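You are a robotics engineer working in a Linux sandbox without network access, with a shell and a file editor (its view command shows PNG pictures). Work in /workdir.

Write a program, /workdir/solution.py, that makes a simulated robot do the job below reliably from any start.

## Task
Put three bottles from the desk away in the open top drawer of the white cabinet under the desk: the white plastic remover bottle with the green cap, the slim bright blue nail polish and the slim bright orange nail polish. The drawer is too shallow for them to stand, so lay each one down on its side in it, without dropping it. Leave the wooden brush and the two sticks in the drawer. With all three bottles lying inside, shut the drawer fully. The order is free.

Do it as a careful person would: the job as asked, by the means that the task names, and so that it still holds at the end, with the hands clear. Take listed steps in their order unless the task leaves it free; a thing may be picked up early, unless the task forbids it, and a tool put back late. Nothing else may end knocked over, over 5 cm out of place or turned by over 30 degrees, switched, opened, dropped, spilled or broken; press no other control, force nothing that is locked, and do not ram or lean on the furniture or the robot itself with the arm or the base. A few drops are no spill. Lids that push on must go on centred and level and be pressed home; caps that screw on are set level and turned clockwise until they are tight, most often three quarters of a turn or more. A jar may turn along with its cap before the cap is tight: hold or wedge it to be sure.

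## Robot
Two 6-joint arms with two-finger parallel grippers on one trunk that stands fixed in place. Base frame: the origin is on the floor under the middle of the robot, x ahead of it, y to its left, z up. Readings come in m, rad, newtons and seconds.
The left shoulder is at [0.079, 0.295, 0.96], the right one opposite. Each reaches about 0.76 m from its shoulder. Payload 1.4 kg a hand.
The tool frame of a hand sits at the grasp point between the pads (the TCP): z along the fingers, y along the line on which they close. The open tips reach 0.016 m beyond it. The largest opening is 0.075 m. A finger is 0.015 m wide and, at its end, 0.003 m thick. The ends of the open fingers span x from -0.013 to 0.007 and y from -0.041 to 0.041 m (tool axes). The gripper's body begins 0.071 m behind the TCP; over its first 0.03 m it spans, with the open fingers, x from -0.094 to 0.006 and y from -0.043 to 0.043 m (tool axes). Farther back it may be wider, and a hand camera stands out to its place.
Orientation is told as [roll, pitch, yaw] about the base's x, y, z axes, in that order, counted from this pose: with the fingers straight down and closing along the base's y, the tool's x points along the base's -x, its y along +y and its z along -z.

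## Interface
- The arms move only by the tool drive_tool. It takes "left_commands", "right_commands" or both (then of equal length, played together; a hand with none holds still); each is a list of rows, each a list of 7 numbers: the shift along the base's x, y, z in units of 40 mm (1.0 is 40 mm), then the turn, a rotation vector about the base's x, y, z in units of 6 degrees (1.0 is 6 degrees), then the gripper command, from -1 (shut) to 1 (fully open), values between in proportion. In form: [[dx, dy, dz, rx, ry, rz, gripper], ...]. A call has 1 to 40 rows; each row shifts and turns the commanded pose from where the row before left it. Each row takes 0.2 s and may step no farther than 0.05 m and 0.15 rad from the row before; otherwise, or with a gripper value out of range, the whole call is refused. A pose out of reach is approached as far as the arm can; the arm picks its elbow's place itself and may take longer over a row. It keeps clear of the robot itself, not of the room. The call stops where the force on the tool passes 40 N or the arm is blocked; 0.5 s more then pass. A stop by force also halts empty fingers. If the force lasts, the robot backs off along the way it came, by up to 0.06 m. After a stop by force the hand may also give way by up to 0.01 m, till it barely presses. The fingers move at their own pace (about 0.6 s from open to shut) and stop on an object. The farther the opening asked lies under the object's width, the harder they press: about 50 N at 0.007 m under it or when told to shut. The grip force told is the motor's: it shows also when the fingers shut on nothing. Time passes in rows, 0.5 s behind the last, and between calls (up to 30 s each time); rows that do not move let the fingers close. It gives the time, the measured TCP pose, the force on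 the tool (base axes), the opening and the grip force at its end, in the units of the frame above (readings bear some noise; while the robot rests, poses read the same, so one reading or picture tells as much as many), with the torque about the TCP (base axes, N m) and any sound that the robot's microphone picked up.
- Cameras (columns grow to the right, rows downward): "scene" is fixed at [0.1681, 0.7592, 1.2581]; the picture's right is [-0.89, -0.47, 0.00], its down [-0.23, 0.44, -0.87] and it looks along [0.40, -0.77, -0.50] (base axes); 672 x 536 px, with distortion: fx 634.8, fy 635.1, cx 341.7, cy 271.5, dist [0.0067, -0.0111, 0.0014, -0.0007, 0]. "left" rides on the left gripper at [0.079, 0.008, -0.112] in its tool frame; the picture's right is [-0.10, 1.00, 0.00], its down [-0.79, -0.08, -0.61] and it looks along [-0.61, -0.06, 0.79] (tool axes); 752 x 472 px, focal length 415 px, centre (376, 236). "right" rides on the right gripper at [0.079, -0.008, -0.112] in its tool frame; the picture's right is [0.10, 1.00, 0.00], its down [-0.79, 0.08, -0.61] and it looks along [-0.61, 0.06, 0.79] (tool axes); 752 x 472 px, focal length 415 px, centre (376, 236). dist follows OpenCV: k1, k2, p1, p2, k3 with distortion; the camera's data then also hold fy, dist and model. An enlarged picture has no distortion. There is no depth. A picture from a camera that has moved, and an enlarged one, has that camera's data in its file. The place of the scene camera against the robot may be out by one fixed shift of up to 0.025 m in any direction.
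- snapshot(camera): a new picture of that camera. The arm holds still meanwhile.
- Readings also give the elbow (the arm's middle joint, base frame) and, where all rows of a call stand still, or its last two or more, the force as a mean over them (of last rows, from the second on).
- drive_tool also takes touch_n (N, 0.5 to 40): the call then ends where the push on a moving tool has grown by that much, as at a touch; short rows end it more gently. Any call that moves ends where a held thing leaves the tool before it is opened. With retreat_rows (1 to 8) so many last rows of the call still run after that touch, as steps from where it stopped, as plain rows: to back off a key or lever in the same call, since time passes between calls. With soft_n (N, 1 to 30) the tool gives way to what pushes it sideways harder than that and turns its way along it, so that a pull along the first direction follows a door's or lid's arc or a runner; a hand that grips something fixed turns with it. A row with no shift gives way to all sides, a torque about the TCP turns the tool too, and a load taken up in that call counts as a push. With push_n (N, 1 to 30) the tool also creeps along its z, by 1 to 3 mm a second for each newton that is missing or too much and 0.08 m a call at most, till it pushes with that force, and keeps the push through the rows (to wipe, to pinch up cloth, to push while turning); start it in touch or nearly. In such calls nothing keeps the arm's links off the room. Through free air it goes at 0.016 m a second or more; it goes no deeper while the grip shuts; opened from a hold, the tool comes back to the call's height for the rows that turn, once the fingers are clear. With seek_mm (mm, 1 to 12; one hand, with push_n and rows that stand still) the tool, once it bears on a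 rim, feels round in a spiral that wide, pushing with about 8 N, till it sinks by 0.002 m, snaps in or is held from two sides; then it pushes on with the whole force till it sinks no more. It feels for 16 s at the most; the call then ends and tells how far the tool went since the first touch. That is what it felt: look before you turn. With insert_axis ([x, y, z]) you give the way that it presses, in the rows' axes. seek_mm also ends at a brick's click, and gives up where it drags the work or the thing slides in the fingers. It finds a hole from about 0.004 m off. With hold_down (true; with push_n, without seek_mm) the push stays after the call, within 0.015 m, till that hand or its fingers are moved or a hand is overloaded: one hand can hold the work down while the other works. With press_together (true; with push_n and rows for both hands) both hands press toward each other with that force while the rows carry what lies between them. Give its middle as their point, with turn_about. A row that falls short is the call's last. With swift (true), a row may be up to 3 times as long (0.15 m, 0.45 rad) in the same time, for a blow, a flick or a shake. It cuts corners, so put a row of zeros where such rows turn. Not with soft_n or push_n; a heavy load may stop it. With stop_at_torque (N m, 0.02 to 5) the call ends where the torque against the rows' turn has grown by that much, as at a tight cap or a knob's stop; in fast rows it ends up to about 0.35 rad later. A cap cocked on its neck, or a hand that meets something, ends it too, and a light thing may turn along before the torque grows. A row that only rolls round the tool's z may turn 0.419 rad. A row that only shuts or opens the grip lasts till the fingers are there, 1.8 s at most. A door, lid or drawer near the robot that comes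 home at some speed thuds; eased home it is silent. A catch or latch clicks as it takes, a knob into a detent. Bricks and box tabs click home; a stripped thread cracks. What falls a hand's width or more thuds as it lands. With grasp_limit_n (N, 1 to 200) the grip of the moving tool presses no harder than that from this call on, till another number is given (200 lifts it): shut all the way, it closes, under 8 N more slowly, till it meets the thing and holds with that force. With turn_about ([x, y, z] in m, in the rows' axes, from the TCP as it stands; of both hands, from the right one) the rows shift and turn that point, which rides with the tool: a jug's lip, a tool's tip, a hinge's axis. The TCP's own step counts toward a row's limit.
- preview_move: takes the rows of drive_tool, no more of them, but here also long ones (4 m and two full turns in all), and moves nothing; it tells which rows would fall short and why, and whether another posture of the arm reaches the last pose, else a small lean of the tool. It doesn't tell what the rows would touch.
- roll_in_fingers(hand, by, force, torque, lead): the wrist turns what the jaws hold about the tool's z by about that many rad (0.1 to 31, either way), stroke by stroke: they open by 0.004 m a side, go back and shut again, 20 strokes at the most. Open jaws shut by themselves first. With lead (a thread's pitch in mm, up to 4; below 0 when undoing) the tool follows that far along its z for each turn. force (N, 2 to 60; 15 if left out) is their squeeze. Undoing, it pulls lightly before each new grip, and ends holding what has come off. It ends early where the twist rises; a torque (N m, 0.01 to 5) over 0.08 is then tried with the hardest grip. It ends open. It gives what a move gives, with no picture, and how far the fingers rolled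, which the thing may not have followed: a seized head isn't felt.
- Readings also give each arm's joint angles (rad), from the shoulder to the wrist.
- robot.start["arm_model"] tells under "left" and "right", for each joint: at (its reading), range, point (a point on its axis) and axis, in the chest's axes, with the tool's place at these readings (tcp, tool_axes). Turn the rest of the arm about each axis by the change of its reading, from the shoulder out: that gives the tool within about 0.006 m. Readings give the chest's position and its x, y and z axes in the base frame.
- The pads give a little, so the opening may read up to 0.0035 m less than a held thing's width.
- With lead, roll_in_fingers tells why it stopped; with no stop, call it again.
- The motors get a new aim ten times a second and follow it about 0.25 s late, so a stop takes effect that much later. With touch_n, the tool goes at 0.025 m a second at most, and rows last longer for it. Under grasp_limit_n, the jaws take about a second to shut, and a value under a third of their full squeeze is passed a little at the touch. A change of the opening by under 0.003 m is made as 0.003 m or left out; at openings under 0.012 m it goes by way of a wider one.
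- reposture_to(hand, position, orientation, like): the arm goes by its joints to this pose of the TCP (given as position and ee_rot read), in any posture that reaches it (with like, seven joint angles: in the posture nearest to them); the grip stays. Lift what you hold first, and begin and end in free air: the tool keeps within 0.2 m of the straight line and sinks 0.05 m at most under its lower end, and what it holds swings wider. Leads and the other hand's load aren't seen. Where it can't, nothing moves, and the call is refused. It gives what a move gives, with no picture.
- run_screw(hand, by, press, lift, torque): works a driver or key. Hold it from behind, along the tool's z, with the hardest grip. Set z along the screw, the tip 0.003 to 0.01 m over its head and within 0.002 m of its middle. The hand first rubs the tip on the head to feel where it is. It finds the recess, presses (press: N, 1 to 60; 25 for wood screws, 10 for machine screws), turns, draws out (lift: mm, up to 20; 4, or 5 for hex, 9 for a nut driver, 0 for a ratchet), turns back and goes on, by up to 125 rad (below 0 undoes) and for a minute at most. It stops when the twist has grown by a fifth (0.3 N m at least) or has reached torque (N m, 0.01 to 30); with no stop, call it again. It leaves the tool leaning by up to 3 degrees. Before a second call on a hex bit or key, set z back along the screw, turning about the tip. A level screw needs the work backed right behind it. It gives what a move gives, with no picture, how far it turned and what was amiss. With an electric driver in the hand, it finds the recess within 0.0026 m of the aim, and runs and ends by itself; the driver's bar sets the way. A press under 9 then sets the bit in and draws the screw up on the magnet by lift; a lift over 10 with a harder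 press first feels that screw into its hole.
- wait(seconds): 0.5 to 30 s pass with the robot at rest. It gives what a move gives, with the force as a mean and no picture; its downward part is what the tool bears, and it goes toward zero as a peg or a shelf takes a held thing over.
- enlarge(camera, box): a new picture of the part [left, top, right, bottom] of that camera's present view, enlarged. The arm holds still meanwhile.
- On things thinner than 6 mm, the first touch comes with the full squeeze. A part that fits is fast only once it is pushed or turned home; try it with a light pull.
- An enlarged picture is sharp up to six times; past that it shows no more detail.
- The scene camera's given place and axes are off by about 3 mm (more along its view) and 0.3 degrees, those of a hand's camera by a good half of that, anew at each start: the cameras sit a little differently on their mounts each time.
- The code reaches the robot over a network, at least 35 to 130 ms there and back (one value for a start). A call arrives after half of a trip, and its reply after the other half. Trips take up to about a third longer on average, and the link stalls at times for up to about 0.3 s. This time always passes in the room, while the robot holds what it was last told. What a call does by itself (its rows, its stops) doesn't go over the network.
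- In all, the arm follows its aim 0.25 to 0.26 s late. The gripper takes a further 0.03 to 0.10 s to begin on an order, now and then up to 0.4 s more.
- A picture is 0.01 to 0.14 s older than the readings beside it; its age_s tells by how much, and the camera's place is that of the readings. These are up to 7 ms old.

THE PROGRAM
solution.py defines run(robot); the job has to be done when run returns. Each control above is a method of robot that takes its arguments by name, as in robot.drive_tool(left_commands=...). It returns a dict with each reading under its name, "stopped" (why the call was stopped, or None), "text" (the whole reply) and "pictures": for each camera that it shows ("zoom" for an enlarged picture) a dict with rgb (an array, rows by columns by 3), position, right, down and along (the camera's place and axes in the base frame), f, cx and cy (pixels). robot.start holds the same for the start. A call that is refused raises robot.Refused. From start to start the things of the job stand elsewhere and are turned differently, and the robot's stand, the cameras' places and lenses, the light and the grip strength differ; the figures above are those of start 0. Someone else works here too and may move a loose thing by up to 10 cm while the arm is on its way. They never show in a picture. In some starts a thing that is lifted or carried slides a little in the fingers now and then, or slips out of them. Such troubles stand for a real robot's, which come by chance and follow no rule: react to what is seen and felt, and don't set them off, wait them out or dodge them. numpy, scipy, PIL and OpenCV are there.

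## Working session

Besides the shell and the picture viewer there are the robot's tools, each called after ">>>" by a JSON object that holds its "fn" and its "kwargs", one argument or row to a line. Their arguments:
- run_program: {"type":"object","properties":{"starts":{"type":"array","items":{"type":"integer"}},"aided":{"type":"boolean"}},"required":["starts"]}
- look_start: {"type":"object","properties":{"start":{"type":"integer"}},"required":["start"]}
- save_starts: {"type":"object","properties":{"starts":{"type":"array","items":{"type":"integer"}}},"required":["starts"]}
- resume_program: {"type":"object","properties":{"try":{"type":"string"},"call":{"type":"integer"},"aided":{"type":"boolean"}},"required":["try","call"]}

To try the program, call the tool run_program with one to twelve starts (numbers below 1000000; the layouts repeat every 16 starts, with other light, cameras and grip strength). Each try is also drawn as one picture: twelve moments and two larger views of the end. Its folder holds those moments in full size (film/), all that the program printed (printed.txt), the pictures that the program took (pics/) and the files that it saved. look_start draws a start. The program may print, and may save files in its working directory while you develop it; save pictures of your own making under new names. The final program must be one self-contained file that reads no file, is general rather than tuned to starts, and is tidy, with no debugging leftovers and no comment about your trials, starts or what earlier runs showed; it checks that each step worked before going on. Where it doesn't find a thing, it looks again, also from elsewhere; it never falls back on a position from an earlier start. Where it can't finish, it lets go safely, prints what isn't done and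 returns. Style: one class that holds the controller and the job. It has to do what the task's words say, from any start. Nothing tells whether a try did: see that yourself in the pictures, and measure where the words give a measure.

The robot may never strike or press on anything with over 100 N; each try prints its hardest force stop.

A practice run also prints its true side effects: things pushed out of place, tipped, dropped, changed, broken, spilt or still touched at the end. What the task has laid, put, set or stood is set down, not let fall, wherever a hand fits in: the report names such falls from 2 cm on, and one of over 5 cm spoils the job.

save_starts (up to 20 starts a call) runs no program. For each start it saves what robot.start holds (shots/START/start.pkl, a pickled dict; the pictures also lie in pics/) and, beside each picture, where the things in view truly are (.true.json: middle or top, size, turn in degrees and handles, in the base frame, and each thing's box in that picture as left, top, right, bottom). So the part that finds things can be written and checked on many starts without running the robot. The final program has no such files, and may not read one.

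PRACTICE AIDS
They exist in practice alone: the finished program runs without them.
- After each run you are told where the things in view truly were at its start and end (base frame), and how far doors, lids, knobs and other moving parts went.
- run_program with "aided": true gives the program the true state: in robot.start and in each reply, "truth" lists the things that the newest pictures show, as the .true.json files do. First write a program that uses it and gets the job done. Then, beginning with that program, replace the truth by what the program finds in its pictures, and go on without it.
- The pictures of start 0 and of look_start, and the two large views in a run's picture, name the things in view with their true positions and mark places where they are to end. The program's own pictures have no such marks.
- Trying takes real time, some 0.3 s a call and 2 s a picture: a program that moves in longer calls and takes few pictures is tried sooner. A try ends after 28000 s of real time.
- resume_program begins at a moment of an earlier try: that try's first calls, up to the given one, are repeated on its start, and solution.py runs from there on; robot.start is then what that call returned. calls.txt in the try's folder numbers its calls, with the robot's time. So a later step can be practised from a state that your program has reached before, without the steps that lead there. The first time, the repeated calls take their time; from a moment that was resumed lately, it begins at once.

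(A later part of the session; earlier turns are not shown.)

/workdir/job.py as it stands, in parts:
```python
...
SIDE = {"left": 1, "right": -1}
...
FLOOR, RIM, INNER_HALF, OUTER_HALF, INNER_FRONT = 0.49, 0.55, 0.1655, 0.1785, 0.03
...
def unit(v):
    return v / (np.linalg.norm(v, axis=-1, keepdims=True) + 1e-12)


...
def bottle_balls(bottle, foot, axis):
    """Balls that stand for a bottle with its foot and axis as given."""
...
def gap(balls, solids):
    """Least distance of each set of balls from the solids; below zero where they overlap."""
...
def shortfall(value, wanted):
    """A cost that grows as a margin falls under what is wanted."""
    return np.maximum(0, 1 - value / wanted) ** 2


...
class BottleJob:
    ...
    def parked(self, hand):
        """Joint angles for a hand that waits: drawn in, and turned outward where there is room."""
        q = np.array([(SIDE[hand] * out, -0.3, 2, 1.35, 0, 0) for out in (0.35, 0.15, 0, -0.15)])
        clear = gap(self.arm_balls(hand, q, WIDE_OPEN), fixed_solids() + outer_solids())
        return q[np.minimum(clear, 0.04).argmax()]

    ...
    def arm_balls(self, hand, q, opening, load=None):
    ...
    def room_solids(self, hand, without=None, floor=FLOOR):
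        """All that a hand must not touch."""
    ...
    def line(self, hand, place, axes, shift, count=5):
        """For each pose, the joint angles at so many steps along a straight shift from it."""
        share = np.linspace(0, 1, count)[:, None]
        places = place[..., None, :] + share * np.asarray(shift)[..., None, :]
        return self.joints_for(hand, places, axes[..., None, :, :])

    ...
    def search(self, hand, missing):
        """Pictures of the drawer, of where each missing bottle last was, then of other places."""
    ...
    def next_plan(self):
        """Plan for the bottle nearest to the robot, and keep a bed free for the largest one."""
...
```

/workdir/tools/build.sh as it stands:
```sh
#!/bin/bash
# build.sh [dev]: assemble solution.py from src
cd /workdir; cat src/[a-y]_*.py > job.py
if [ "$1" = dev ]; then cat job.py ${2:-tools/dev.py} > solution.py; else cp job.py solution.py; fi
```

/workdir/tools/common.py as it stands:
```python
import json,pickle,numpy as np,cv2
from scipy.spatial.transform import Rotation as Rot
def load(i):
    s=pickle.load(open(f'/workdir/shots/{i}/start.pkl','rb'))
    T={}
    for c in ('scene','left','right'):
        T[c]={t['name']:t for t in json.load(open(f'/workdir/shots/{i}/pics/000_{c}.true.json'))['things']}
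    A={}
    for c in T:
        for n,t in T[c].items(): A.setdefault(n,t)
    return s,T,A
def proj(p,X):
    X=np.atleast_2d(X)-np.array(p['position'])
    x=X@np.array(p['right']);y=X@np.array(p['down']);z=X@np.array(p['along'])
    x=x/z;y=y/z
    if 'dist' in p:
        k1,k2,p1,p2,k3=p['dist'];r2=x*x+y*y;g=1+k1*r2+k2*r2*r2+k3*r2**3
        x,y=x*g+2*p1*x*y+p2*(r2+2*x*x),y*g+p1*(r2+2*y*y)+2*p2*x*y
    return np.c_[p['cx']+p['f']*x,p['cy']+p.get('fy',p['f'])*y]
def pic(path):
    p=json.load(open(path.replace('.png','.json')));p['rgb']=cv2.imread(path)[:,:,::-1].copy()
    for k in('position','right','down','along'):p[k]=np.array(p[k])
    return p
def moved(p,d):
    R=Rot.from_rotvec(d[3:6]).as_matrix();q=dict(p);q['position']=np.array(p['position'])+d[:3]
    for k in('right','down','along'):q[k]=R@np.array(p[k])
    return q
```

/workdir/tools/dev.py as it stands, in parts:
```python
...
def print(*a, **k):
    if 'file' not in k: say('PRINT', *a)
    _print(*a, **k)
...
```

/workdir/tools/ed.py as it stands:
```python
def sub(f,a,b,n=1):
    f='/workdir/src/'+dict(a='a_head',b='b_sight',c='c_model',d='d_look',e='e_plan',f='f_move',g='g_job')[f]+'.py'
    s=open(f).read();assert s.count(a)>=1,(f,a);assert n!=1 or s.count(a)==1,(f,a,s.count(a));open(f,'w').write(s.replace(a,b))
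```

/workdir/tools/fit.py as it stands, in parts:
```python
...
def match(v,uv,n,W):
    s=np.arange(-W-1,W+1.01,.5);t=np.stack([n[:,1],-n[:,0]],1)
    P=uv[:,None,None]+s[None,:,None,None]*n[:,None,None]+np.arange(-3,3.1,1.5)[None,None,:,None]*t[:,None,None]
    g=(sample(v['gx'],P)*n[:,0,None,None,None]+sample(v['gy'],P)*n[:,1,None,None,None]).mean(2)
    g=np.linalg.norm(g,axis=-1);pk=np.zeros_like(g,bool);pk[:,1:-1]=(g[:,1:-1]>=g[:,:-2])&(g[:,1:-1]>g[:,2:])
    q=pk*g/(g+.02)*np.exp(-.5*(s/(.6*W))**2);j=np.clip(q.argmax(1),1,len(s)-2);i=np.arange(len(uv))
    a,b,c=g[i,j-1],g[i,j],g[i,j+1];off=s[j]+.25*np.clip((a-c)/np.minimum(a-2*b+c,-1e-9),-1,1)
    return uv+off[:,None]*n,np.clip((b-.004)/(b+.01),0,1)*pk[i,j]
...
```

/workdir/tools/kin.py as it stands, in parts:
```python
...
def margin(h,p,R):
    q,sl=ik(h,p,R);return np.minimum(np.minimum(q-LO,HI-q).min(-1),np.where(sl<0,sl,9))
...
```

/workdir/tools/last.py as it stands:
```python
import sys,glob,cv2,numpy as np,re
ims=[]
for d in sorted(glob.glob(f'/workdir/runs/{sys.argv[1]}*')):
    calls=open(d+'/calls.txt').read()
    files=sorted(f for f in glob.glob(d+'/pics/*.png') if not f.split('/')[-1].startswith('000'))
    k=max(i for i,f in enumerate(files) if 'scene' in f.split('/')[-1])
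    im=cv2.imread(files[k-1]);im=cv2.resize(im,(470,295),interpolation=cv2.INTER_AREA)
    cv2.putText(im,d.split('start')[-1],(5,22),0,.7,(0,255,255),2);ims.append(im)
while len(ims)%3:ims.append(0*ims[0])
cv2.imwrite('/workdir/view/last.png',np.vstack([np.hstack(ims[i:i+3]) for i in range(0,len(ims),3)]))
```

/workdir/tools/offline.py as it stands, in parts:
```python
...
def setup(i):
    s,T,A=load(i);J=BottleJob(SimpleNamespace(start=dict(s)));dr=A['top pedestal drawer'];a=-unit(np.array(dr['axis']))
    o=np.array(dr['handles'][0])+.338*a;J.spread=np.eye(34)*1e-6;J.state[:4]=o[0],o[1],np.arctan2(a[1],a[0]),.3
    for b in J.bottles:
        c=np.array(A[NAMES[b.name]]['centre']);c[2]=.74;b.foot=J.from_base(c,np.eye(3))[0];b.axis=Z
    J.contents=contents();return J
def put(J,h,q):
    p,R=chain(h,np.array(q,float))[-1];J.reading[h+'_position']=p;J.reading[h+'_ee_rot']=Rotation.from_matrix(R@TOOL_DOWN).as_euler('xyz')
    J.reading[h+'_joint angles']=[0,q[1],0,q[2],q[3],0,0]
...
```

View /workdir/view/a.png

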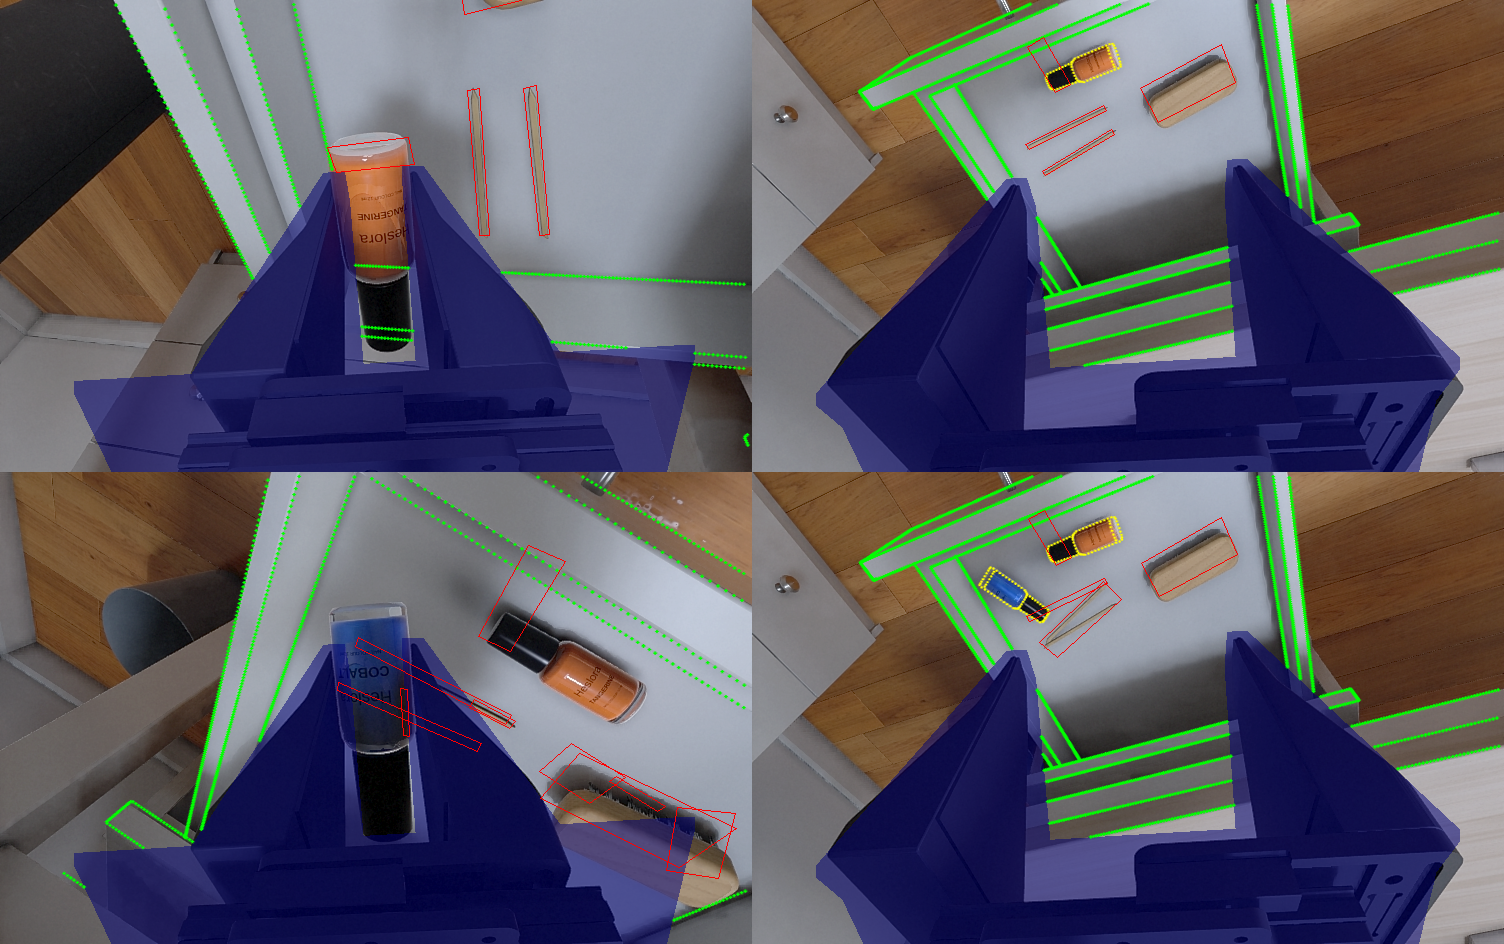

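```bash
cd /workdir/tools; cat > beds.py <<'E'
import re,glob,sys,numpy as np
np.set_printoptions(precision=0,suppress=True,linewidth=200)
num=r'-?\d+\.?\d*'
def vec(s):return np.array(list(map(float,re.findall(num,s))))
def segd(a,b,c,d):
    t=np.linspace(0,1,30)[:,None];return np.linalg.norm((a+t*(b-a))[:,None]-(c+t*(d-c))[None],axis=2).min()
ST=[(np.array([-165,-123.]),np.array([-176,-18.])),(np.array([-124.5,-122]),np.array([-146,-20.]))]
rows=[]
for f in sorted(sum((glob.glob(f'/workdir/runs/{p}*/log.txt') for p in sys.argv[1:]),[])):
    L=open(f).read().split('\n');name=bed=None;stage=0
    for l in L:
        m=re.match(r'PLAN \(\d+s\) (\w+) .* (left|right) cost .* slant (\d+)',l)
        if m:name,hand,slant=m[1][:4],m[2][0],int(m[3]);stage=0
        m=re.search(r'REBED bed \[(.*?)\] hd (-?\d+) tilt (-?\d+) lean (-?\d+) c (\S+) place \[(.*?)\]',l)
        if m:bed=m
        if l.startswith('SET_DOWN'):stage=1;at=[]
        if l.startswith(('PRINT','FAULT')) and stage==1:stage=0
        if stage==1 and (m:=re.search(r' at \[(.*?)\] .* op (\S+)',l)):at.append((vec(m[1]),'limit' in l))
        if l.startswith('SURVEY') and stage==1:stage=2
        if stage==2 and (m:=re.search(name+r' (?:CONF|OK) L l\S+ r\S+ s\S+ \[(.*?)\] \[(.*?)\]',l)):
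            stage=0;ln,r,rc=(136,24,13) if name=='remo' else (79,12.5,9)
            foot,ax=vec(m[1])[:2],vec(m[2])[:2]/100;c=vec(bed[1]);h=np.radians(int(bed[2]));u=np.array([np.cos(h),np.sin(h)]);n=np.array([-u[1],u[0]])
            d=foot+ax*ln/2-c;k=[i for i,a in enumerate(at) if a[1]][0];dr=at[k][0]-vec(bed[6]);op=at[k+1][0]-at[k][0]
            gp=min(segd(c-u*(ln/2-r),c+u*(ln/2-rc),*s) for s in ST)-rc;ga=min(segd(foot+ax*r,foot+ax*(ln-rc),*s) for s in ST)-rc
            rows.append((name,d@u,d@n,dr[:2]@u,dr[:2]@n,dr[2],gp,ga,int(bed[3]),int(bed[4])))
            if ga<14 or np.linalg.norm(d)>14:print(f.split('/')[-2][:3],f.split('start')[-1][:-8].rjust(6),name,hand,slant,'bed',c,'hd',bed[2],'tilt',bed[3],'lean',bed[4],'| off along/side',np.array([d@u,d@n]),'tool drift',np.array([dr[:2]@u,dr[:2]@n,dr[2]]),'open',np.array([op[:2]@u,op[:2]@n]),f'gap plan {gp:.0f} act {ga:.0f}')
np.set_printoptions(precision=1)
for k in ('oran','blue','remo'):
    A=np.array([r[1:] for r in rows if r[0]==k]);print(k,len(A),'mean',A.mean(0),'sd',A.std(0),'gap pct',np.percentile(A[:,6],[0,10,25,50]))
E
python beds.py 023 025 026 027 029
```

```text
023   2407 blue l 65 bed [-214. -111.] hd 42 tilt 17 lean -18 | off along/side [ 8. -0.] tool drift [-1. -0. -3.] open [-0. -4.] gap plan 13 act 6
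023     51 blue r 320 bed [-68. -87.] hd -176 tilt 4 lean -9 | off along/side [-15.   0.] tool drift [-3. -0.  6.] open [-1. -2.] gap plan 24 act 38
023     53 blue r 75 bed [-61.  64.] hd 105 tilt 12 lean -24 | off along/side [  3. -15.] tool drift [-0. -1.  0.] open [ 0. -2.] gap plan 100 act 111
023     56 remo l 70 bed [-74.  25.] hd -126 tilt 14 lean 23 | off along/side [ 3. 24.] tool drift [-0.  6. -6.] open [0. 4.] gap plan 26 act 42
023     61 oran l 80 bed [-213.  -17.] hd 34 tilt 13 lean -12 | off along/side [ 4. -7.] tool drift [ 1. -3.  2.] open [ 1. -3.] gap plan 12 act 4
023     61 blue r 85 bed [-212. -104.] hd 92 tilt 15 lean -3 | off along/side [17. 10.] tool drift [ 5. -6. -0.] open [ 1. -1.] gap plan 34 act 37
023     63 blue r 80 bed [-211.   -8.] hd -28 tilt 17 lean 28 | off along/side [ 5. 19.] tool drift [0. 1. 2.] open [-0.  5.] gap plan -0 act 11
025     69 blue r 75 bed [-42.  58.] hd 104 tilt 9 lean -27 | off along/side [ -1. -15.] tool drift [ 2. -3.  1.] open [ 0. -4.] gap plan 114 act 125
025     74 remo r 75 bed [-87.  26.] hd -82 tilt 8 lean 33 | off along/side [-0. 27.] tool drift [-1.  7. -8.] open [-2.  5.] gap plan 51 act 79
025     75 blue l 75 bed [-220.   -0.] hd -52 tilt 17 lean -9 | off along/side [3. 3.] tool drift [ 2. -0. -3.] open [-1. -3.] gap plan 17 act 14
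026     82 remo r 85 bed [-66. -56.] hd 113 tilt 4 lean -28 | off along/side [ -1. -18.] tool drift [-1. -8.  0.] open [-0. -6.] gap plan 48 act 67
026     82 oran r 310 bed [-216.  -93.] hd -89 tilt 17 lean -12 | off along/side [-12.  -8.] tool drift [-2.  1. -5.] open [-0. -3.] gap plan 36 act 43
026     82 blue r 85 bed [-206.    7.] hd -7 tilt 15 lean 22 | off along/side [11. -1.] tool drift [2. 4. 6.] open [-3. -2.] gap plan 12 act 8
026     84 blue r 85 bed [-209.    4.] hd -4 tilt 17 lean 28 | off along/side [11. -1.] tool drift [3. 5. 2.] open [-1. -1.] gap plan 11 act 8
026     85 blue r 75 bed [-213.   -6.] hd 8 tilt 17 lean 22 | off along/side [5. 4.] tool drift [-1. -0.  3.] open [1. 4.] gap plan 9 act 13
026     89 oran r 90 bed [-217. -100.] hd 93 tilt 11 lean 4 | off along/side [15.  5.] tool drift [ 2. -5.  6.] open [0. 0.] gap plan 39 act 43
027     87 blue l 65 bed [-213.  -92.] hd 55 tilt 16 lean -10 | off along/side [ 6. -6.] tool drift [-0. -1.  5.] open [-0. -6.] gap plan 16 act 6
027     87 remo l 70 bed [-73.  21.] hd -131 tilt 9 lean 23 | off along/side [ 2. 22.] tool drift [-1.  5. -3.] open [1. 5.] gap plan 23 act 34
029  84455 blue r 85 bed [-76. -98.] hd 114 tilt 11 lean -29 | off along/side [  3. -14.] tool drift [-0. -7.  1.] open [-0. -4.] gap plan 37 act 52
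oran 35 mean [ 1.5 -0.   0.2 -0.5  2.6 35.  37.5  9.2 -0.4] sd [4.7 4.9 1.9 2.1 2.5 5.3 8.  4.  7.7] gap pct [ 3.6 31.5 35.5 38.6]
blue 34 mean [ 3.4 -2.3 -0.2 -1.4  2.2 33.2 37.4 11.  -8.1] sd [ 5.   7.3  1.8  4.1  2.9 22.1 25.3  4.6 18.8] gap pct [ 5.8  9.  21.8 37.2]
remo 36 mean [-0.4  2.5 -1.3  2.4 -5.9 40.3 45.9  7.2  6.2] sd [ 2.8  9.5  1.2  4.9  4.1 12.4 12.9  3.8 25. ] gap pct [15.6 32.2 35.8 45.5]
```

```bash
cd /workdir/tools; export OMP_NUM_THREADS=1 OPENBLAS_NUM_THREADS=1; cp -r ../src /tmp/src_028; cat > /tmp/e3.py <<'E'
from ed import sub
sub('e', '''        """Cost of laying the held bottle down at each (x, y, heading, tilt, lean)."""
''', '''        """Cost of laying the held bottle down at each (x, y, heading, tilt, lean).

        A bottle that is let go skids toward its raised end, and must not meet a loose thing then.
        """
''')
sub('e', '''        margin[live] = gap(lying, solids + reserved)
''', '''        margin[live] = gap(lying, solids + reserved)
        lying[..., :2] += 0.04 * (tilt[:, None] * axis)[live, None, :2]
        cost[live] += 8 * shortfall(gap(lying, self.contents), 0.03)
''')
E
PYTHONPATH=. python /tmp/e3.py; awk 'length>100' ../src/*.py; cd ..; tools/build.sh dev; cd tools; cat > off2.py <<'E'
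from offline import *
def play(J):
    out=[]
    for h in SIDE:put(J,h,J.parked(h))
    for _ in range(3):
        p=J.next_plan()
        if not p:out.append('NONE');break
        g,b=p.grasp,p.bed;B=g.bottle;load=bottle_balls(B,g.foot,g.axis)
        lying=np.c_[b.place+load[:,:3]@b.axes.T,load[:,3]];way=J.line(g.hand,b.place,b.axes,b.rise,4)
        m=gap(J.arm_balls(g.hand,way,2*B.radius+.012,load),J.room_solids(g.hand,without=B,floor=FLOOR-.04)).min()
        out.append(f"{B.name[0]}{g.hand[0].upper()} c{p.cost:4.1f} s{np.degrees(g.slant):.0f} ({b.choice[0]*1000:4.0f},{b.choice[1]*1000:4.0f},{(np.degrees(b.choice[2])+180)%360-180:4.0f}) t{np.degrees(b.choice[3]):2.0f} l{np.degrees(b.choice[4]):3.0f} g{gap(lying,J.contents)*1000:2.0f} m{m*1000:2.0f}")
        B.foot=b.foot.copy();B.foot[2]=FLOOR+B.radius;B.axis=unit(b.axis*[1,1,0]);J.hand=g.hand
    return out
for i in map(int,sys.argv[1:]):
    J=setup(i);J.random=np.random.default_rng();t=time.time();print(f'{i:2d}',' | '.join(play(J)),round(time.time()-t),flush=True)
E
(python off2.py 0 1 2 3 4 5 6 7 > /tmp/o1.txt &  python off2.py 8 9 10 11 12 13 14 15 > /tmp/o2.txt; wait); cat /tmp/o1.txt /tmp/o2.txt
```

```text
 0 oL c 1.2 s80 (-222, -54, -86) t 7 l-10 g31 m20 | bL c 1.6 s75 ( -64, -68,-123) t10 l 29 g37 m22 | rL c 0.9 s70 ( -69,  37,-122) t 5 l 19 g35 m21 44
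 1 oR c 1.3 s90 (-218,-100,  89) t 8 l  7 g32 m20 | bR c 2.0 s85 ( -77, -98, 110) t10 l-29 g37 m20 | rL c 1.5 s75 ( -69,  34,-124) t 6 l 23 g33 m20 39
 2 rR c 1.7 s85 ( -75, -50, 117) t 4 l-27 g35 m20 | oR c 0.7 s80 (-219, -97,  88) t 9 l  8 g33 m20 | bL c 2.4 s85 ( -72,  95, -94) t15 l 30 g56 m20 46
 3 oR c 1.0 s85 (-218, -99,  89) t 9 l  8 g33 m20 | bR c 1.4 s85 ( -76, -99, 106) t 6 l-25 g37 m21 | rL c 1.1 s70 ( -71,  34,-122) t 5 l 19 g33 m21 46
 4 oR c 1.5 s90 (-215, -98,  92) t11 l  1 g30 m18 | bR c 2.7 s85 ( -79, -95, 114) t13 l-32 g34 m19 | rL c 6.0 s75 ( -65,  24,-140) t 7 l 34 g29 m18 24
 5 oR c 1.3 s75 (-221, -90,  85) t11 l 11 g34 m21 | rR c 0.7 s70 ( -68, -66, 108) t 4 l-18 g42 m20 | bR c 1.4 s75 ( -78,  71, 107) t17 l-19 g50 m21 39
 6 oR c 1.0 s85 (-218,-102,  88) t 6 l  8 g32 m20 | bL c 2.3 s85 ( -74,  99, -93) t15 l 29 g55 m21 | rR c 8.0 s80 ( -54, -68, 119) t 3 l-27 g48 m21 23
 7 oR c 1.2 s90 (-217, -99,  90) t 9 l  6 g32 m20 | bR c 1.9 s85 ( -77, -94, 117) t12 l-29 g34 m20 | rL c 1.5 s75 ( -66,  36,-124) t 6 l 24 g36 m21 36
 8 oR c 1.0 s80 (-219, -99,  89) t 9 l  9 g33 m20 | bR c 1.4 s75 ( -76, -93, 110) t 8 l-23 g39 m21 | rL c 1.5 s70 ( -65,  33,-128) t 7 l 23 g34 m21 40
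 9 oR c 1.2 s90 (-217, -94,  92) t10 l  5 g32 m20 | bR c 2.0 s85 ( -76, -96, 114) t11 l-30 g36 m20 | rL c 7.2 s80 ( -59,  39,-123) t 0 l 25 g39 m21 23
10 oR c 1.0 s80 (-219,-102,  88) t 8 l  8 g34 m20 | bR c 2.3 s75 (-225,  -3, -71) t 9 l-11 g27 m16 | rR c 1.9 s75 ( -55, -70, 123) t 6 l-25 g44 m19 44
11 oR c 1.2 s90 (-217,-100,  92) t 9 l  4 g32 m20 | bR c 2.1 s85 ( -76,-100, 113) t 8 l-26 g34 m20 | rL c 1.6 s70 ( -66,  30,-131) t 7 l 24 g31 m21 40
12 oL c 1.3 s80 (-221, -52, -85) t 9 l -9 g30 m19 | bL c 1.8 s75 ( -63, -71,-126) t10 l 30 g37 m20 | rL c 1.1 s70 ( -70,  33,-121) t 4 l 18 g32 m19 32
13 oR c 1.9 s90 (-214,-100,  94) t14 l -1 g30 m19 | bL c 3.2 s80 (-221,  -1, -90) t17 l -4 g26 m15 | rL c 2.5 s75 ( -62,  27,-136) t 7 l 31 g33 m19 35
14 rR c 1.6 s80 ( -76, -50, 118) t 8 l-26 g35 m20 | oR c 0.7 s85 (-218,-100,  90) t 7 l  8 g33 m21 | bR c 2.3 s75 (-227,  -5, -74) t 3 l-12 g29 m15 46
15 oR c 1.5 s90 (-215, -98,  91) t12 l  2 g30 m19 | rL c 3.8 s70 ( -84,  12,  87) t12 l-35 g29 m19 | bR c 4.3 s70 ( -77,-107, 125) t17 l-36 g32 m15 39
```

```bash
cd /workdir; tools/build.sh dev; grep -n "skids" solution.py; grep -c "development harness" solution.py
```

```text
1043:        A bottle that is let go skids toward its raised end, and must not meet a loose thing then.
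1
```

>>> {"fn": "run_program", "kwargs": {
  "starts": [878220,604120,141009,245280,672463,669110,622514,76074,109,105]
}}

```text
start 878220: the program ran to its end; ended at 394 s after 122 calls; force stops 0; side effects: none; picture: runs/030_start878220/film.png
truly, at the start (base frame, m): tangerine nail polish middle [0.63, 0.185, 0.769], turned -90.0 degrees; top pedestal drawer inside top [0.593, 0.17, 0.49], turned -90.0 degrees; cobalt nail polish middle [0.68, 0.12, 0.769], turned -90.0 degrees; polish remover bottle middle [0.71, 0.326, 0.806], turned 71.0 degrees; top pedestal drawer middle [0.533, 0.17, 0.503], slid to 0.3 (shut 0.0, open 0.455); tangerine nail polish brush cap middle [0.63, 0.185, 0.783], turned -90.0 degrees; lid middle [0.71, 0.326, 0.867], turned 71.0 degrees; cobalt nail polish brush cap middle [0.68, 0.12, 0.783], turned -90.0 degrees
truly, at the end (base frame, m): top pedestal drawer middle [0.833, 0.17, 0.503], slid to -0.0 (shut 0.0, open 0.455); top chest drawer middle [0.15, -0.642, 0.81], slid to -0.0 (shut 0.0, open 0.343)
truly, parts that move: top pedestal drawer slides from 0 (shut) to 455 (open) mm: 300 at the start, 0 to 300 on the way, -0 at the end; magnifier lens turns from 0 (shut) to 80 (open) degrees: 0 at the start, 0 to 0 on the way, 0 at the end; shaker switch turns from -11 (shut) to 11 (open) degrees: -11 at the start, -11 to -11 on the way, -11 at the end; middle pedestal drawer slides from 0 (shut) to 455 (open) mm: 0 at the start, 0 to 0 on the way, 0 at the end; dryer switch turns from -11 (shut) to 11 (open) degrees: -11 at the start, -11 to -11 on the way, -11 at the end; dryer fan turns from 0 (shut) to 360 (open) degrees: 0 at the start, 0 to 0 on the way, 0 at the end; top chest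 drawer slides from 0 (shut) to 343 (open) mm: -0 at the start, -0 to -0 on the way, -0 at the end

start 604120: the program ran to its end; ended at 400 s after 120 calls; force stops 0; side effects: none; picture: runs/030_start604120/film.png
truly, at the start (base frame, m): tangerine nail polish middle [0.58, 0.035, 0.769], turned -90.0 degrees; top pedestal drawer inside top [0.543, 0.02, 0.49], turned -90.0 degrees; cobalt nail polish middle [0.63, -0.03, 0.769], turned -90.0 degrees; polish remover bottle middle [0.716, 0.129, 0.806], turned -134.0 degrees; top pedestal drawer middle [0.483, 0.02, 0.503], slid to 0.3 (shut 0.0, open 0.455); tangerine nail polish brush cap middle [0.58, 0.035, 0.783], turned -90.0 degrees; cobalt nail polish brush cap middle [0.63, -0.03, 0.783], turned -90.0 degrees; lid middle [0.716, 0.129, 0.867], turned -134.0 degrees
truly, at the end (base frame, m): top pedestal drawer middle [0.783, 0.02, 0.503], slid to -0.0 (shut 0.0, open 0.455)
truly, parts that move: top pedestal drawer slides from 0 (shut) to 455 (open) mm: 300 at the start, 0 to 300 on the way, -0 at the end; magnifier lens turns from 0 (shut) to 80 (open) degrees: 0 at the start, 0 to 0 on the way, 0 at the end; shaker switch turns from -11 (shut) to 11 (open) degrees: -11 at the start, -11 to -11 on the way, -11 at the end; middle pedestal drawer slides from 0 (shut) to 455 (open) mm: 0 at the start, 0 to 0 on the way, 0 at the end; dryer switch turns from -11 (shut) to 11 (open) degrees: -11 at the start, -11 to -11 on the way, -11 at the end; dryer fan turns from 0 (shut) to 360 (open) degrees: 0 at the start, 0 to 0 on the way, 0 at the end

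start 141009: the program ran to its end; ended at 453 s after 134 calls; force stops 0; side effects: none; picture: runs/030_start141009/film.png
truly, at the start (base frame, m): tangerine nail polish middle [0.63, 0.085, 0.769], turned -90.0 degrees; top pedestal drawer inside top [0.593, 0.07, 0.49], turned -90.0 degrees; cobalt nail polish middle [0.68, 0.02, 0.769], turned -90.0 degrees; polish remover bottle middle [0.694, 0.183, 0.806], turned 9.0 degrees; top pedestal drawer middle [0.533, 0.07, 0.503], slid to 0.3 (shut 0.0, open 0.455); tangerine nail polish brush cap middle [0.63, 0.085, 0.783], turned -90.0 degrees; lid middle [0.694, 0.183, 0.867], turned 9.0 degrees; cobalt nail polish brush cap middle [0.68, 0.02, 0.783], turned -90.0 degrees
truly, at the end (base frame, m): top pedestal drawer middle [0.833, 0.07, 0.503], slid to -0.0 (shut 0.0, open 0.455); top chest drawer middle [0.15, -0.742, 0.81], slid to -0.0 (shut 0.0, open 0.343)
truly, parts that move: top pedestal drawer slides from 0 (shut) to 455 (open) mm: 300 at the start, 0 to 300 on the way, -0 at the end; magnifier lens turns from 0 (shut) to 80 (open) degrees: 0 at the start, 0 to 0 on the way, 0 at the end; shaker switch turns from -11 (shut) to 11 (open) degrees: -11 at the start, -11 to -11 on the way, -11 at the end; middle pedestal drawer slides from 0 (shut) to 455 (open) mm: 0 at the start, 0 to 0 on the way, 0 at the end; dryer switch turns from -11 (shut) to 11 (open) degrees: -11 at the start, -11 to -11 on the way, -11 at the end; dryer fan turns from 0 (shut) to 360 (open) degrees: 0 at the start, 0 to 0 on the way, 0 at the end; top chest drawer slides from 0 (shut) to 343 (open) mm: -0 at the start, -0 to -0 on the way, -0 at the end

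start 245280: the program ran to its end; ended at 399 s after 122 calls; force stops 0; side effects: none; picture: runs/030_start245280/film.png
truly, at the start (base frame, m): tangerine nail polish middle [0.58, 0.135, 0.769], turned -90.0 degrees; top pedestal drawer inside top [0.543, 0.12, 0.49], turned -90.0 degrees; cobalt nail polish middle [0.63, 0.07, 0.769], turned -90.0 degrees; polish remover bottle middle [0.664, 0.224, 0.806], turned -57.0 degrees; top pedestal drawer middle [0.483, 0.12, 0.503], slid to 0.3 (shut 0.0, open 0.455); tangerine nail polish brush cap middle [0.58, 0.135, 0.783], turned -90.0 degrees; lid middle [0.664, 0.224, 0.867], turned -57.0 degrees; cobalt nail polish brush cap middle [0.63, 0.07, 0.783], turned -90.0 degrees
truly, at the end (base frame, m): top pedestal drawer middle [0.783, 0.12, 0.503], slid to -0.0 (shut 0.0, open 0.455); top chest drawer middle [0.1, -0.692, 0.81], slid to -0.0 (shut 0.0, open 0.343)
truly, parts that move: top pedestal drawer slides from 0 (shut) to 455 (open) mm: 300 at the start, 0 to 300 on the way, -0 at the end; magnifier lens turns from 0 (shut) to 80 (open) degrees: 0 at the start, 0 to 0 on the way, 0 at the end; shaker switch turns from -11 (shut) to 11 (open) degrees: -11 at the start, -11 to -11 on the way, -11 at the end; middle pedestal drawer slides from 0 (shut) to 455 (open) mm: 0 at the start, 0 to 0 on the way, 0 at the end; dryer switch turns from -11 (shut) to 11 (open) degrees: -11 at the start, -11 to -11 on the way, -11 at the end; dryer fan turns from 0 (shut) to 360 (open) degrees: 0 at the start, 0 to 0 on the way, 0 at the end; top chest drawer slides from 0 (shut) to 343 (open) mm: -0 at the start, -0 to -0 on the way, -0 at the end

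start 672463: the program ran to its end; ended at 418 s after 130 calls; force stops 0; side effects: none; picture: runs/030_start672463/film.png
truly, at the start (base frame, m): tangerine nail polish middle [0.68, 0.035, 0.769], turned -90.0 degrees; top pedestal drawer inside top [0.643, 0.02, 0.49], turned -90.0 degrees; cobalt nail polish middle [0.73, -0.03, 0.769], turned -90.0 degrees; polish remover bottle middle [0.741, 0.124, 0.806], turned -160.0 degrees; top pedestal drawer middle [0.583, 0.02, 0.503], slid to 0.3 (shut 0.0, open 0.455); tangerine nail polish brush cap middle [0.68, 0.035, 0.783], turned -90.0 degrees; lid middle [0.741, 0.124, 0.867], turned -160.0 degrees
truly, at the end (base frame, m): tangerine nail polish middle [0.772, -0.082, 0.503], turned 3.0 degrees; cobalt nail polish middle [0.934, -0.06, 0.503], turned 26.0 degrees; polish remover bottle middle [0.922, 0.019, 0.514], turned 130.0 degrees; top pedestal drawer middle [0.883, 0.02, 0.503], slid to -0.0 (shut 0.0, open 0.455)
truly, parts that move: top pedestal drawer slides from 0 (shut) to 455 (open) mm: 300 at the start, -0 to 300 on the way, -0 at the end; magnifier lens turns from 0 (shut) to 80 (open) degrees: 0 at the start, 0 to 0 on the way, 0 at the end; middle pedestal drawer slides from 0 (shut) to 455 (open) mm: 0 at the start, 0 to 0 on the way, 0 at the end; dryer switch turns from -11 (shut) to 11 (open) degrees: -11 at the start, -11 to -11 on the way, -11 at the end; dryer fan turns from 0 (shut) to 360 (open) degrees: 0 at the start, 0 to 0 on the way, 0 at the end

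start 669110: the program ran to its end; ended at 366 s after 116 calls; force stops 0; side effects: none; picture: runs/030_start669110/film.png
truly, at the start (base frame, m): tangerine nail polish middle [0.63, -0.015, 0.769], turned -90.0 degrees; top pedestal drawer inside top [0.593, -0.03, 0.49], turned -90.0 degrees; cobalt nail polish middle [0.68, -0.08, 0.769], turned -90.0 degrees; polish remover bottle middle [0.773, -0.019, 0.806], turned -86.0 degrees; top pedestal drawer middle [0.533, -0.03, 0.503], slid to 0.3 (shut 0.0, open 0.455); tangerine nail polish brush cap middle [0.63, -0.015, 0.783], turned -90.0 degrees; cobalt nail polish brush cap middle [0.68, -0.08, 0.783], turned -90.0 degrees
truly, at the end (base frame, m): tangerine nail polish middle [0.713, -0.134, 0.503], turned -1.0 degrees; polish remover bottle middle [0.885, -0.097, 0.514], turned 31.0 degrees; top pedestal drawer middle [0.833, -0.03, 0.503], slid to -0.0 (shut 0.0, open 0.455)
truly, parts that move: top pedestal drawer slides from 0 (shut) to 455 (open) mm: 300 at the start, -0 to 300 on the way, -0 at the end; magnifier lens turns from 0 (shut) to 80 (open) degrees: 0 at the start, 0 to 0 on the way, 0 at the end; dryer switch turns from -11 (shut) to 11 (open) degrees: -11 at the start, -11 to -11 on the way, -11 at the end; shaker switch turns from -11 (shut) to 11 (open) degrees: -11 at the start, -11 to -11 on the way, -11 at the end; shaker cup slides from -8 (shut) to 8 (open) mm: 0 at the start, 0 to 0 on the way, 0 at the end; middle pedestal drawer slides from 0 (shut) to 455 (open) mm: 0 at the start, 0 to 0 on the way, 0 at the end

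start 622514: the program ran to its end; ended at 393 s after 117 calls; force stops 0; side effects: none; picture: runs/030_start622514/film.png
truly, at the start (base frame, m): tangerine nail polish middle [0.63, -0.015, 0.769], turned -90.0 degrees; top pedestal drawer inside top [0.593, -0.03, 0.49], turned -90.0 degrees; cobalt nail polish middle [0.68, -0.08, 0.769], turned -90.0 degrees; polish remover bottle middle [0.628, 0.066, 0.806], turned -27.0 degrees; top pedestal drawer middle [0.533, -0.03, 0.503], slid to 0.3 (shut 0.0, open 0.455); lid middle [0.628, 0.066, 0.867], turned -27.0 degrees; tangerine nail polish brush cap middle [0.63, -0.015, 0.783], turned -90.0 degrees; cobalt nail polish brush cap middle [0.68, -0.08, 0.783], turned -90.0 degrees
truly, at the end (base frame, m): tangerine nail polish middle [0.713, -0.143, 0.503], turned -2.0 degrees; polish remover bottle middle [0.893, -0.081, 0.514], turned 18.0 degrees; top pedestal drawer middle [0.833, -0.03, 0.503], slid to -0.0 (shut 0.0, open 0.455)
truly, parts that move: top pedestal drawer slides from 0 (shut) to 455 (open) mm: 300 at the start, 0 to 300 on the way, -0 at the end; middle pedestal drawer slides from 0 (shut) to 455 (open) mm: 0 at the start, 0 to 0 on the way, 0 at the end; magnifier lens turns from 0 (shut) to 80 (open) degrees: 0 at the start, 0 to 0 on the way, 0 at the end; shaker switch turns from -11 (shut) to 11 (open) degrees: -11 at the start, -11 to -11 on the way, -11 at the end

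start 76074: the program ran to its end; ended at 372 s after 110 calls; force stops 0; side effects: none; picture: runs/030_start76074/film.png
truly, at the start (base frame, m): tangerine nail polish middle [0.63, -0.015, 0.769], turned -90.0 degrees; top pedestal drawer inside top [0.593, -0.03, 0.49], turned -90.0 degrees; cobalt nail polish middle [0.68, -0.08, 0.769], turned -90.0 degrees; polish remover bottle middle [0.714, 0.043, 0.806], turned -76.0 degrees; top pedestal drawer middle [0.533, -0.03, 0.503], slid to 0.3 (shut 0.0, open 0.455); tangerine nail polish brush cap middle [0.63, -0.015, 0.783], turned -90.0 degrees; cobalt nail polish brush cap middle [0.68, -0.08, 0.783], turned -90.0 degrees; lid middle [0.714, 0.043, 0.867], turned -76.0 degrees
truly, at the end (base frame, m): tangerine nail polish middle [0.716, -0.139, 0.503], turned 0.0 degrees; polish remover bottle middle [0.86, -0.006, 0.514], turned -170.0 degrees; top pedestal drawer middle [0.833, -0.03, 0.503], slid to -0.0 (shut 0.0, open 0.455)
truly, parts that move: top pedestal drawer slides from 0 (shut) to 455 (open) mm: 300 at the start, -0 to 300 on the way, -0 at the end; magnifier lens turns from 0 (shut) to 80 (open) degrees: 0 at the start, 0 to 0 on the way, 0 at the end; middle pedestal drawer slides from 0 (shut) to 455 (open) mm: 0 at the start, 0 to 0 on the way, 0 at the end

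start 109: the program ran to its end; ended at 402 s after 124 calls; force stops 0; side effects: none; picture: runs/030_start109/film.png
truly, at the start (base frame, m): tangerine nail polish middle [0.68, 0.085, 0.769], turned -90.0 degrees; top pedestal drawer inside top [0.643, 0.07, 0.49], turned -90.0 degrees; cobalt nail polish middle [0.73, 0.02, 0.769], turned -90.0 degrees; polish remover bottle middle [0.757, 0.298, 0.806], turned 133.0 degrees; top pedestal drawer middle [0.583, 0.07, 0.503], slid to 0.3 (shut 0.0, open 0.455); tangerine nail polish brush cap middle [0.68, 0.085, 0.783], turned -90.0 degrees
truly, at the end (base frame, m): top pedestal drawer middle [0.883, 0.07, 0.503], slid to -0.0 (shut 0.0, open 0.455); top chest drawer middle [0.2, -0.742, 0.81], slid to -0.0 (shut 0.0, open 0.343)
truly, parts that move: top pedestal drawer slides from 0 (shut) to 455 (open) mm: 300 at the start, -0 to 300 on the way, -0 at the end; top chest drawer slides from 0 (shut) to 343 (open) mm: -0 at the start, -0 to -0 on the way, -0 at the end; middle pedestal drawer slides from 0 (shut) to 455 (open) mm: 0 at the start, 0 to 0 on the way, 0 at the end; magnifier lens turns from 0 (shut) to 80 (open) degrees: 0 at the start, 0 to 0 on the way, 0 at the end; shaker switch turns from -11 (shut) to 11 (open) degrees: -11 at the start, -11 to -11 on the way, -11 at the end

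start 105: the program ran to its end; ended at 413 s after 143 calls; force stops 0; side effects: none; picture: runs/030_start105/film.png
truly, at the start (base frame, m): tangerine nail polish middle [0.63, 0.085, 0.769], turned -90.0 degrees; top pedestal drawer inside top [0.593, 0.07, 0.49], turned -90.0 degrees; cobalt nail polish middle [0.68, 0.02, 0.769], turned -90.0 degrees; polish remover bottle middle [0.801, 0.108, 0.806], turned -106.0 degrees; top pedestal drawer middle [0.533, 0.07, 0.503], slid to 0.3 (shut 0.0, open 0.455); tangerine nail polish brush cap middle [0.63, 0.085, 0.783], turned -90.0 degrees; cobalt nail polish brush cap middle [0.68, 0.02, 0.783], turned -90.0 degrees
truly, at the end (base frame, m): top pedestal drawer middle [0.833, 0.07, 0.503], slid to -0.0 (shut 0.0, open 0.455); top chest drawer middle [0.15, -0.742, 0.81], slid to -0.0 (shut 0.0, open 0.343)
truly, parts that move: top pedestal drawer slides from 0 (shut) to 455 (open) mm: 300 at the start, -0 to 300 on the way, -0 at the end; dryer switch turns from -11 (shut) to 11 (open) degrees: -11 at the start, -11 to -11 on the way, -11 at the end; dryer fan turns from 0 (shut) to 360 (open) degrees: 0 at the start, 0 to 0 on the way, 0 at the end; magnifier lens turns from 0 (shut) to 80 (open) degrees: 0 at the start, 0 to 0 on the way, 0 at the end; shaker cup slides from -8 (shut) to 8 (open) mm: 0 at the start, 0 to 0 on the way, 0 at the end; middle pedestal drawer slides from 0 (shut) to 455 (open) mm: 0 at the start, 0 to 0 on the way, 0 at the end; top chest drawer slides from 0 (shut) to 343 (open) mm: -0 at the start, -0 to -0 on the way, -0 at the end
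```

```bash
cd /workdir; export OMP_NUM_THREADS=1 OPENBLAS_NUM_THREADS=1; python tools/beds.py 030; grep -H PRINT runs/030*/log.txt; python tools/last.py 030
```

```text
030    105 blue r 85 bed [-76. -92.] hd 114 tilt 12 lean -30 | off along/side [ 10. -15.] tool drift [ 0. -6.  2.] open [ 0. -1.] gap plan 38 act 53
030    105 remo l 80 bed [-57.  48.] hd -117 tilt 4 lean 25 | off along/side [-0. 14.] tool drift [-1.  5. -4.] open [-1.  0.] gap plan 54 act 66
030    109 remo l 65 bed [-81.   2.] hd -146 tilt 16 lean 33 | off along/side [-1.  9.] tool drift [ -2.   5. -12.] open [-3.  3.] gap plan 4 act 10
030 141009 remo l 75 bed [-64.  37.] hd -123 tilt 6 lean 21 | off along/side [ 3. 14.] tool drift [-2.  4. -5.] open [-0.  3.] gap plan 40 act 46
030 245280 blue l 80 bed [-61. -73.] hd -122 tilt 8 lean 29 | off along/side [ 2. 19.] tool drift [0. 5. 3.] open [-1.  4.] gap plan 42 act 54
030 604120 remo l 70 bed [-60.  44.] hd -123 tilt 7 lean 23 | off along/side [ 2. 21.] tool drift [-0.  1. -0.] open [0. 2.] gap plan 46 act 58
030 622514 remo r 85 bed [-67. -54.] hd 111 tilt 4 lean -29 | off along/side [ -5. -24.] tool drift [-0. -7. -2.] open [ 0. -6.] gap plan 49 act 78
030 672463 blue r 85 bed [-73. -95.] hd 118 tilt 16 lean -36 | off along/side [ 13. -29.] tool drift [ 0. -4. -1.] open [-1. -4.] gap plan 39 act 64
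030  76074 blue r 75 bed [ -64. -108.] hd 121 tilt 6 lean -25 | off along/side [  3. -15.] tool drift [-1. -5.  2.] open [-0. -4.] gap plan 43 act 59
030 878220 blue l 80 bed [-60. -71.] hd -124 tilt 5 lean 31 | off along/side [ 0. 16.] tool drift [-0.  4. -4.] open [-0.  3.] gap plan 43 act 53
oran 10 mean [ 4.3  1.1  0.2 -0.1  3.7 36.9 37.7  7.8  1.7] sd [2.9 3.6 1.4 1.1 3.2 1.5 3.6 4.  6.4] gap pct [32.7 33.  34.8 37.6]
blue 10 mean [ 4.  -3.5 -0.4  0.1  1.2 45.9 56.5  9.  -7.7] sd [ 4.2 14.2  0.6  4.9  2.5 21.  20.6  5.1 25.6] gap pct [29.7 40.2 49.1 52.9]
remo 10 mean [ 0.8  4.3 -1.2  2.  -6.8 38.5 46.8  8.1 15.9] sd [ 3.3 12.7  1.3  4.6  4.2 16.2 19.9  3.8 21.9] gap pct [10.  17.8 36.1 50.5]
```

View /workdir/view/last.png

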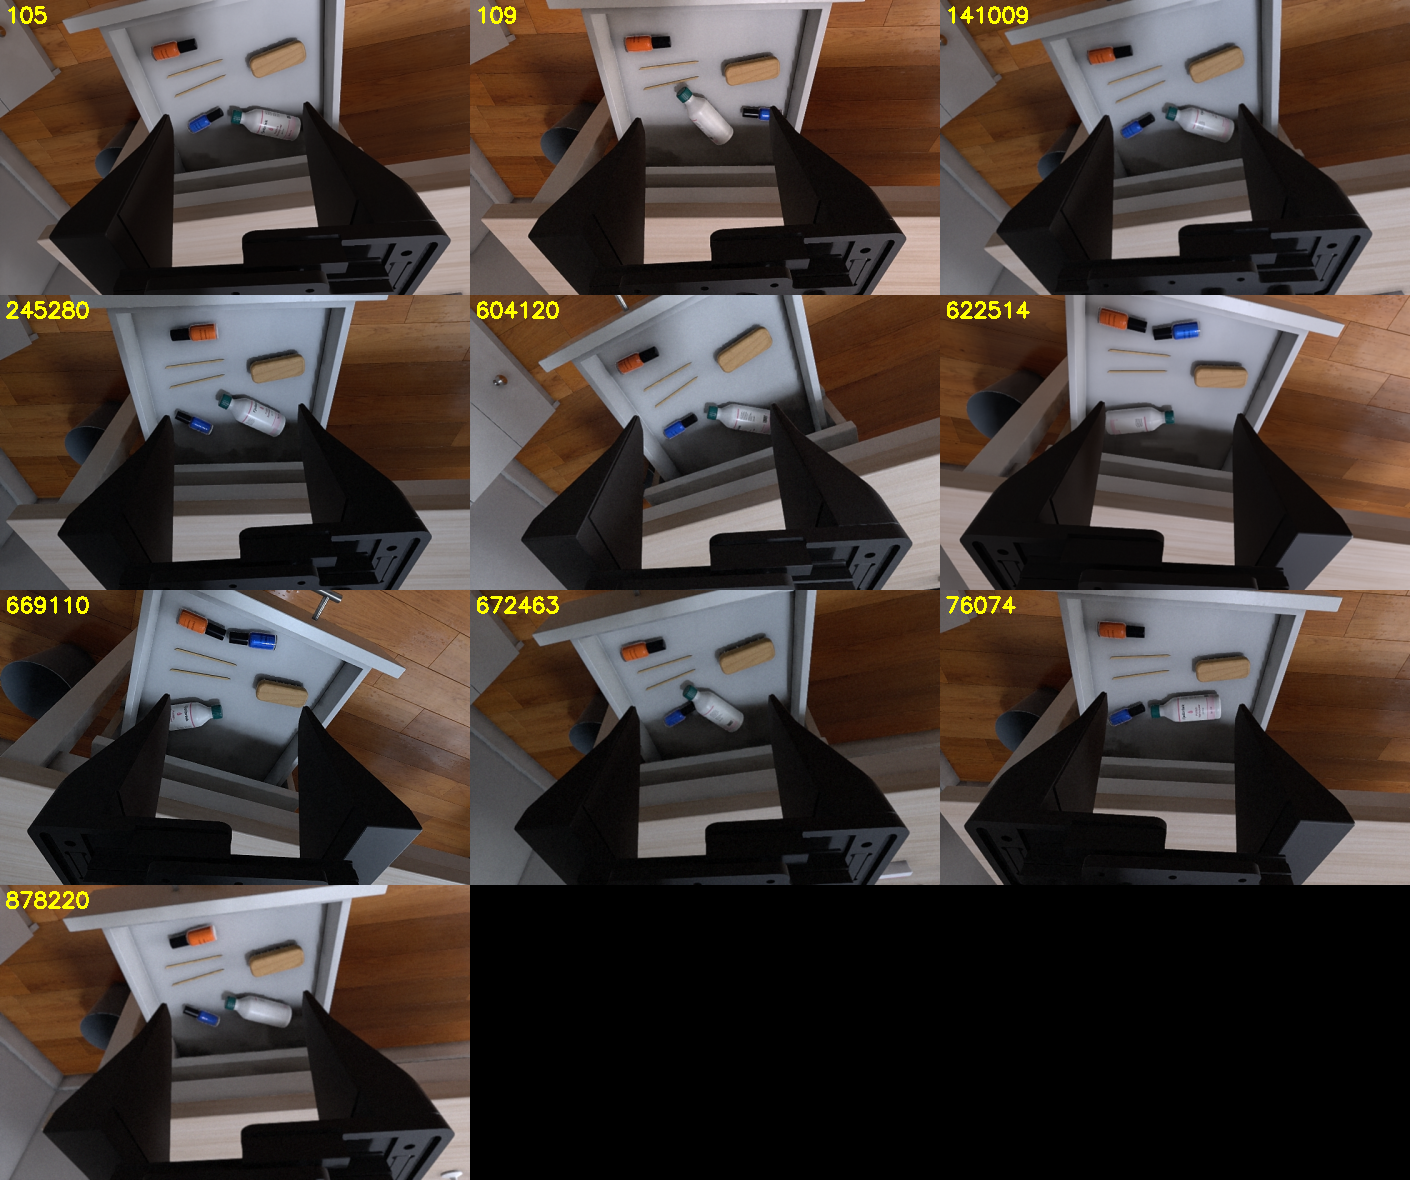

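```bash
cd /workdir; tools/build.sh; cmp solution.py job.py && echo plain; grep -c -i -E "harness|pickle|Spy|_wrap|truth" solution.py; awk 'length>100' solution.py; python -m py_compile solution.py && echo compiled; cp solution.py /tmp/final_b.py; python - <<'E'
import random,glob
used={int(p.split('start')[-1].split('_')[0]) for p in glob.glob('/workdir/runs/*start*')}
random.seed(99);S=[16*random.randrange(700,60000)+l for l in (3,8,11,12,0,1,2,7,10,14,5,15,13,4,6,9)];print(S,used&set(S))
E
```

```text
plain
0
compiled
[434803, 410456, 221003, 639756, 198672, 252641, 271698, 150919, 807994, 101998, 274549, 775647, 412877, 567796, 728742, 745721] set()
```

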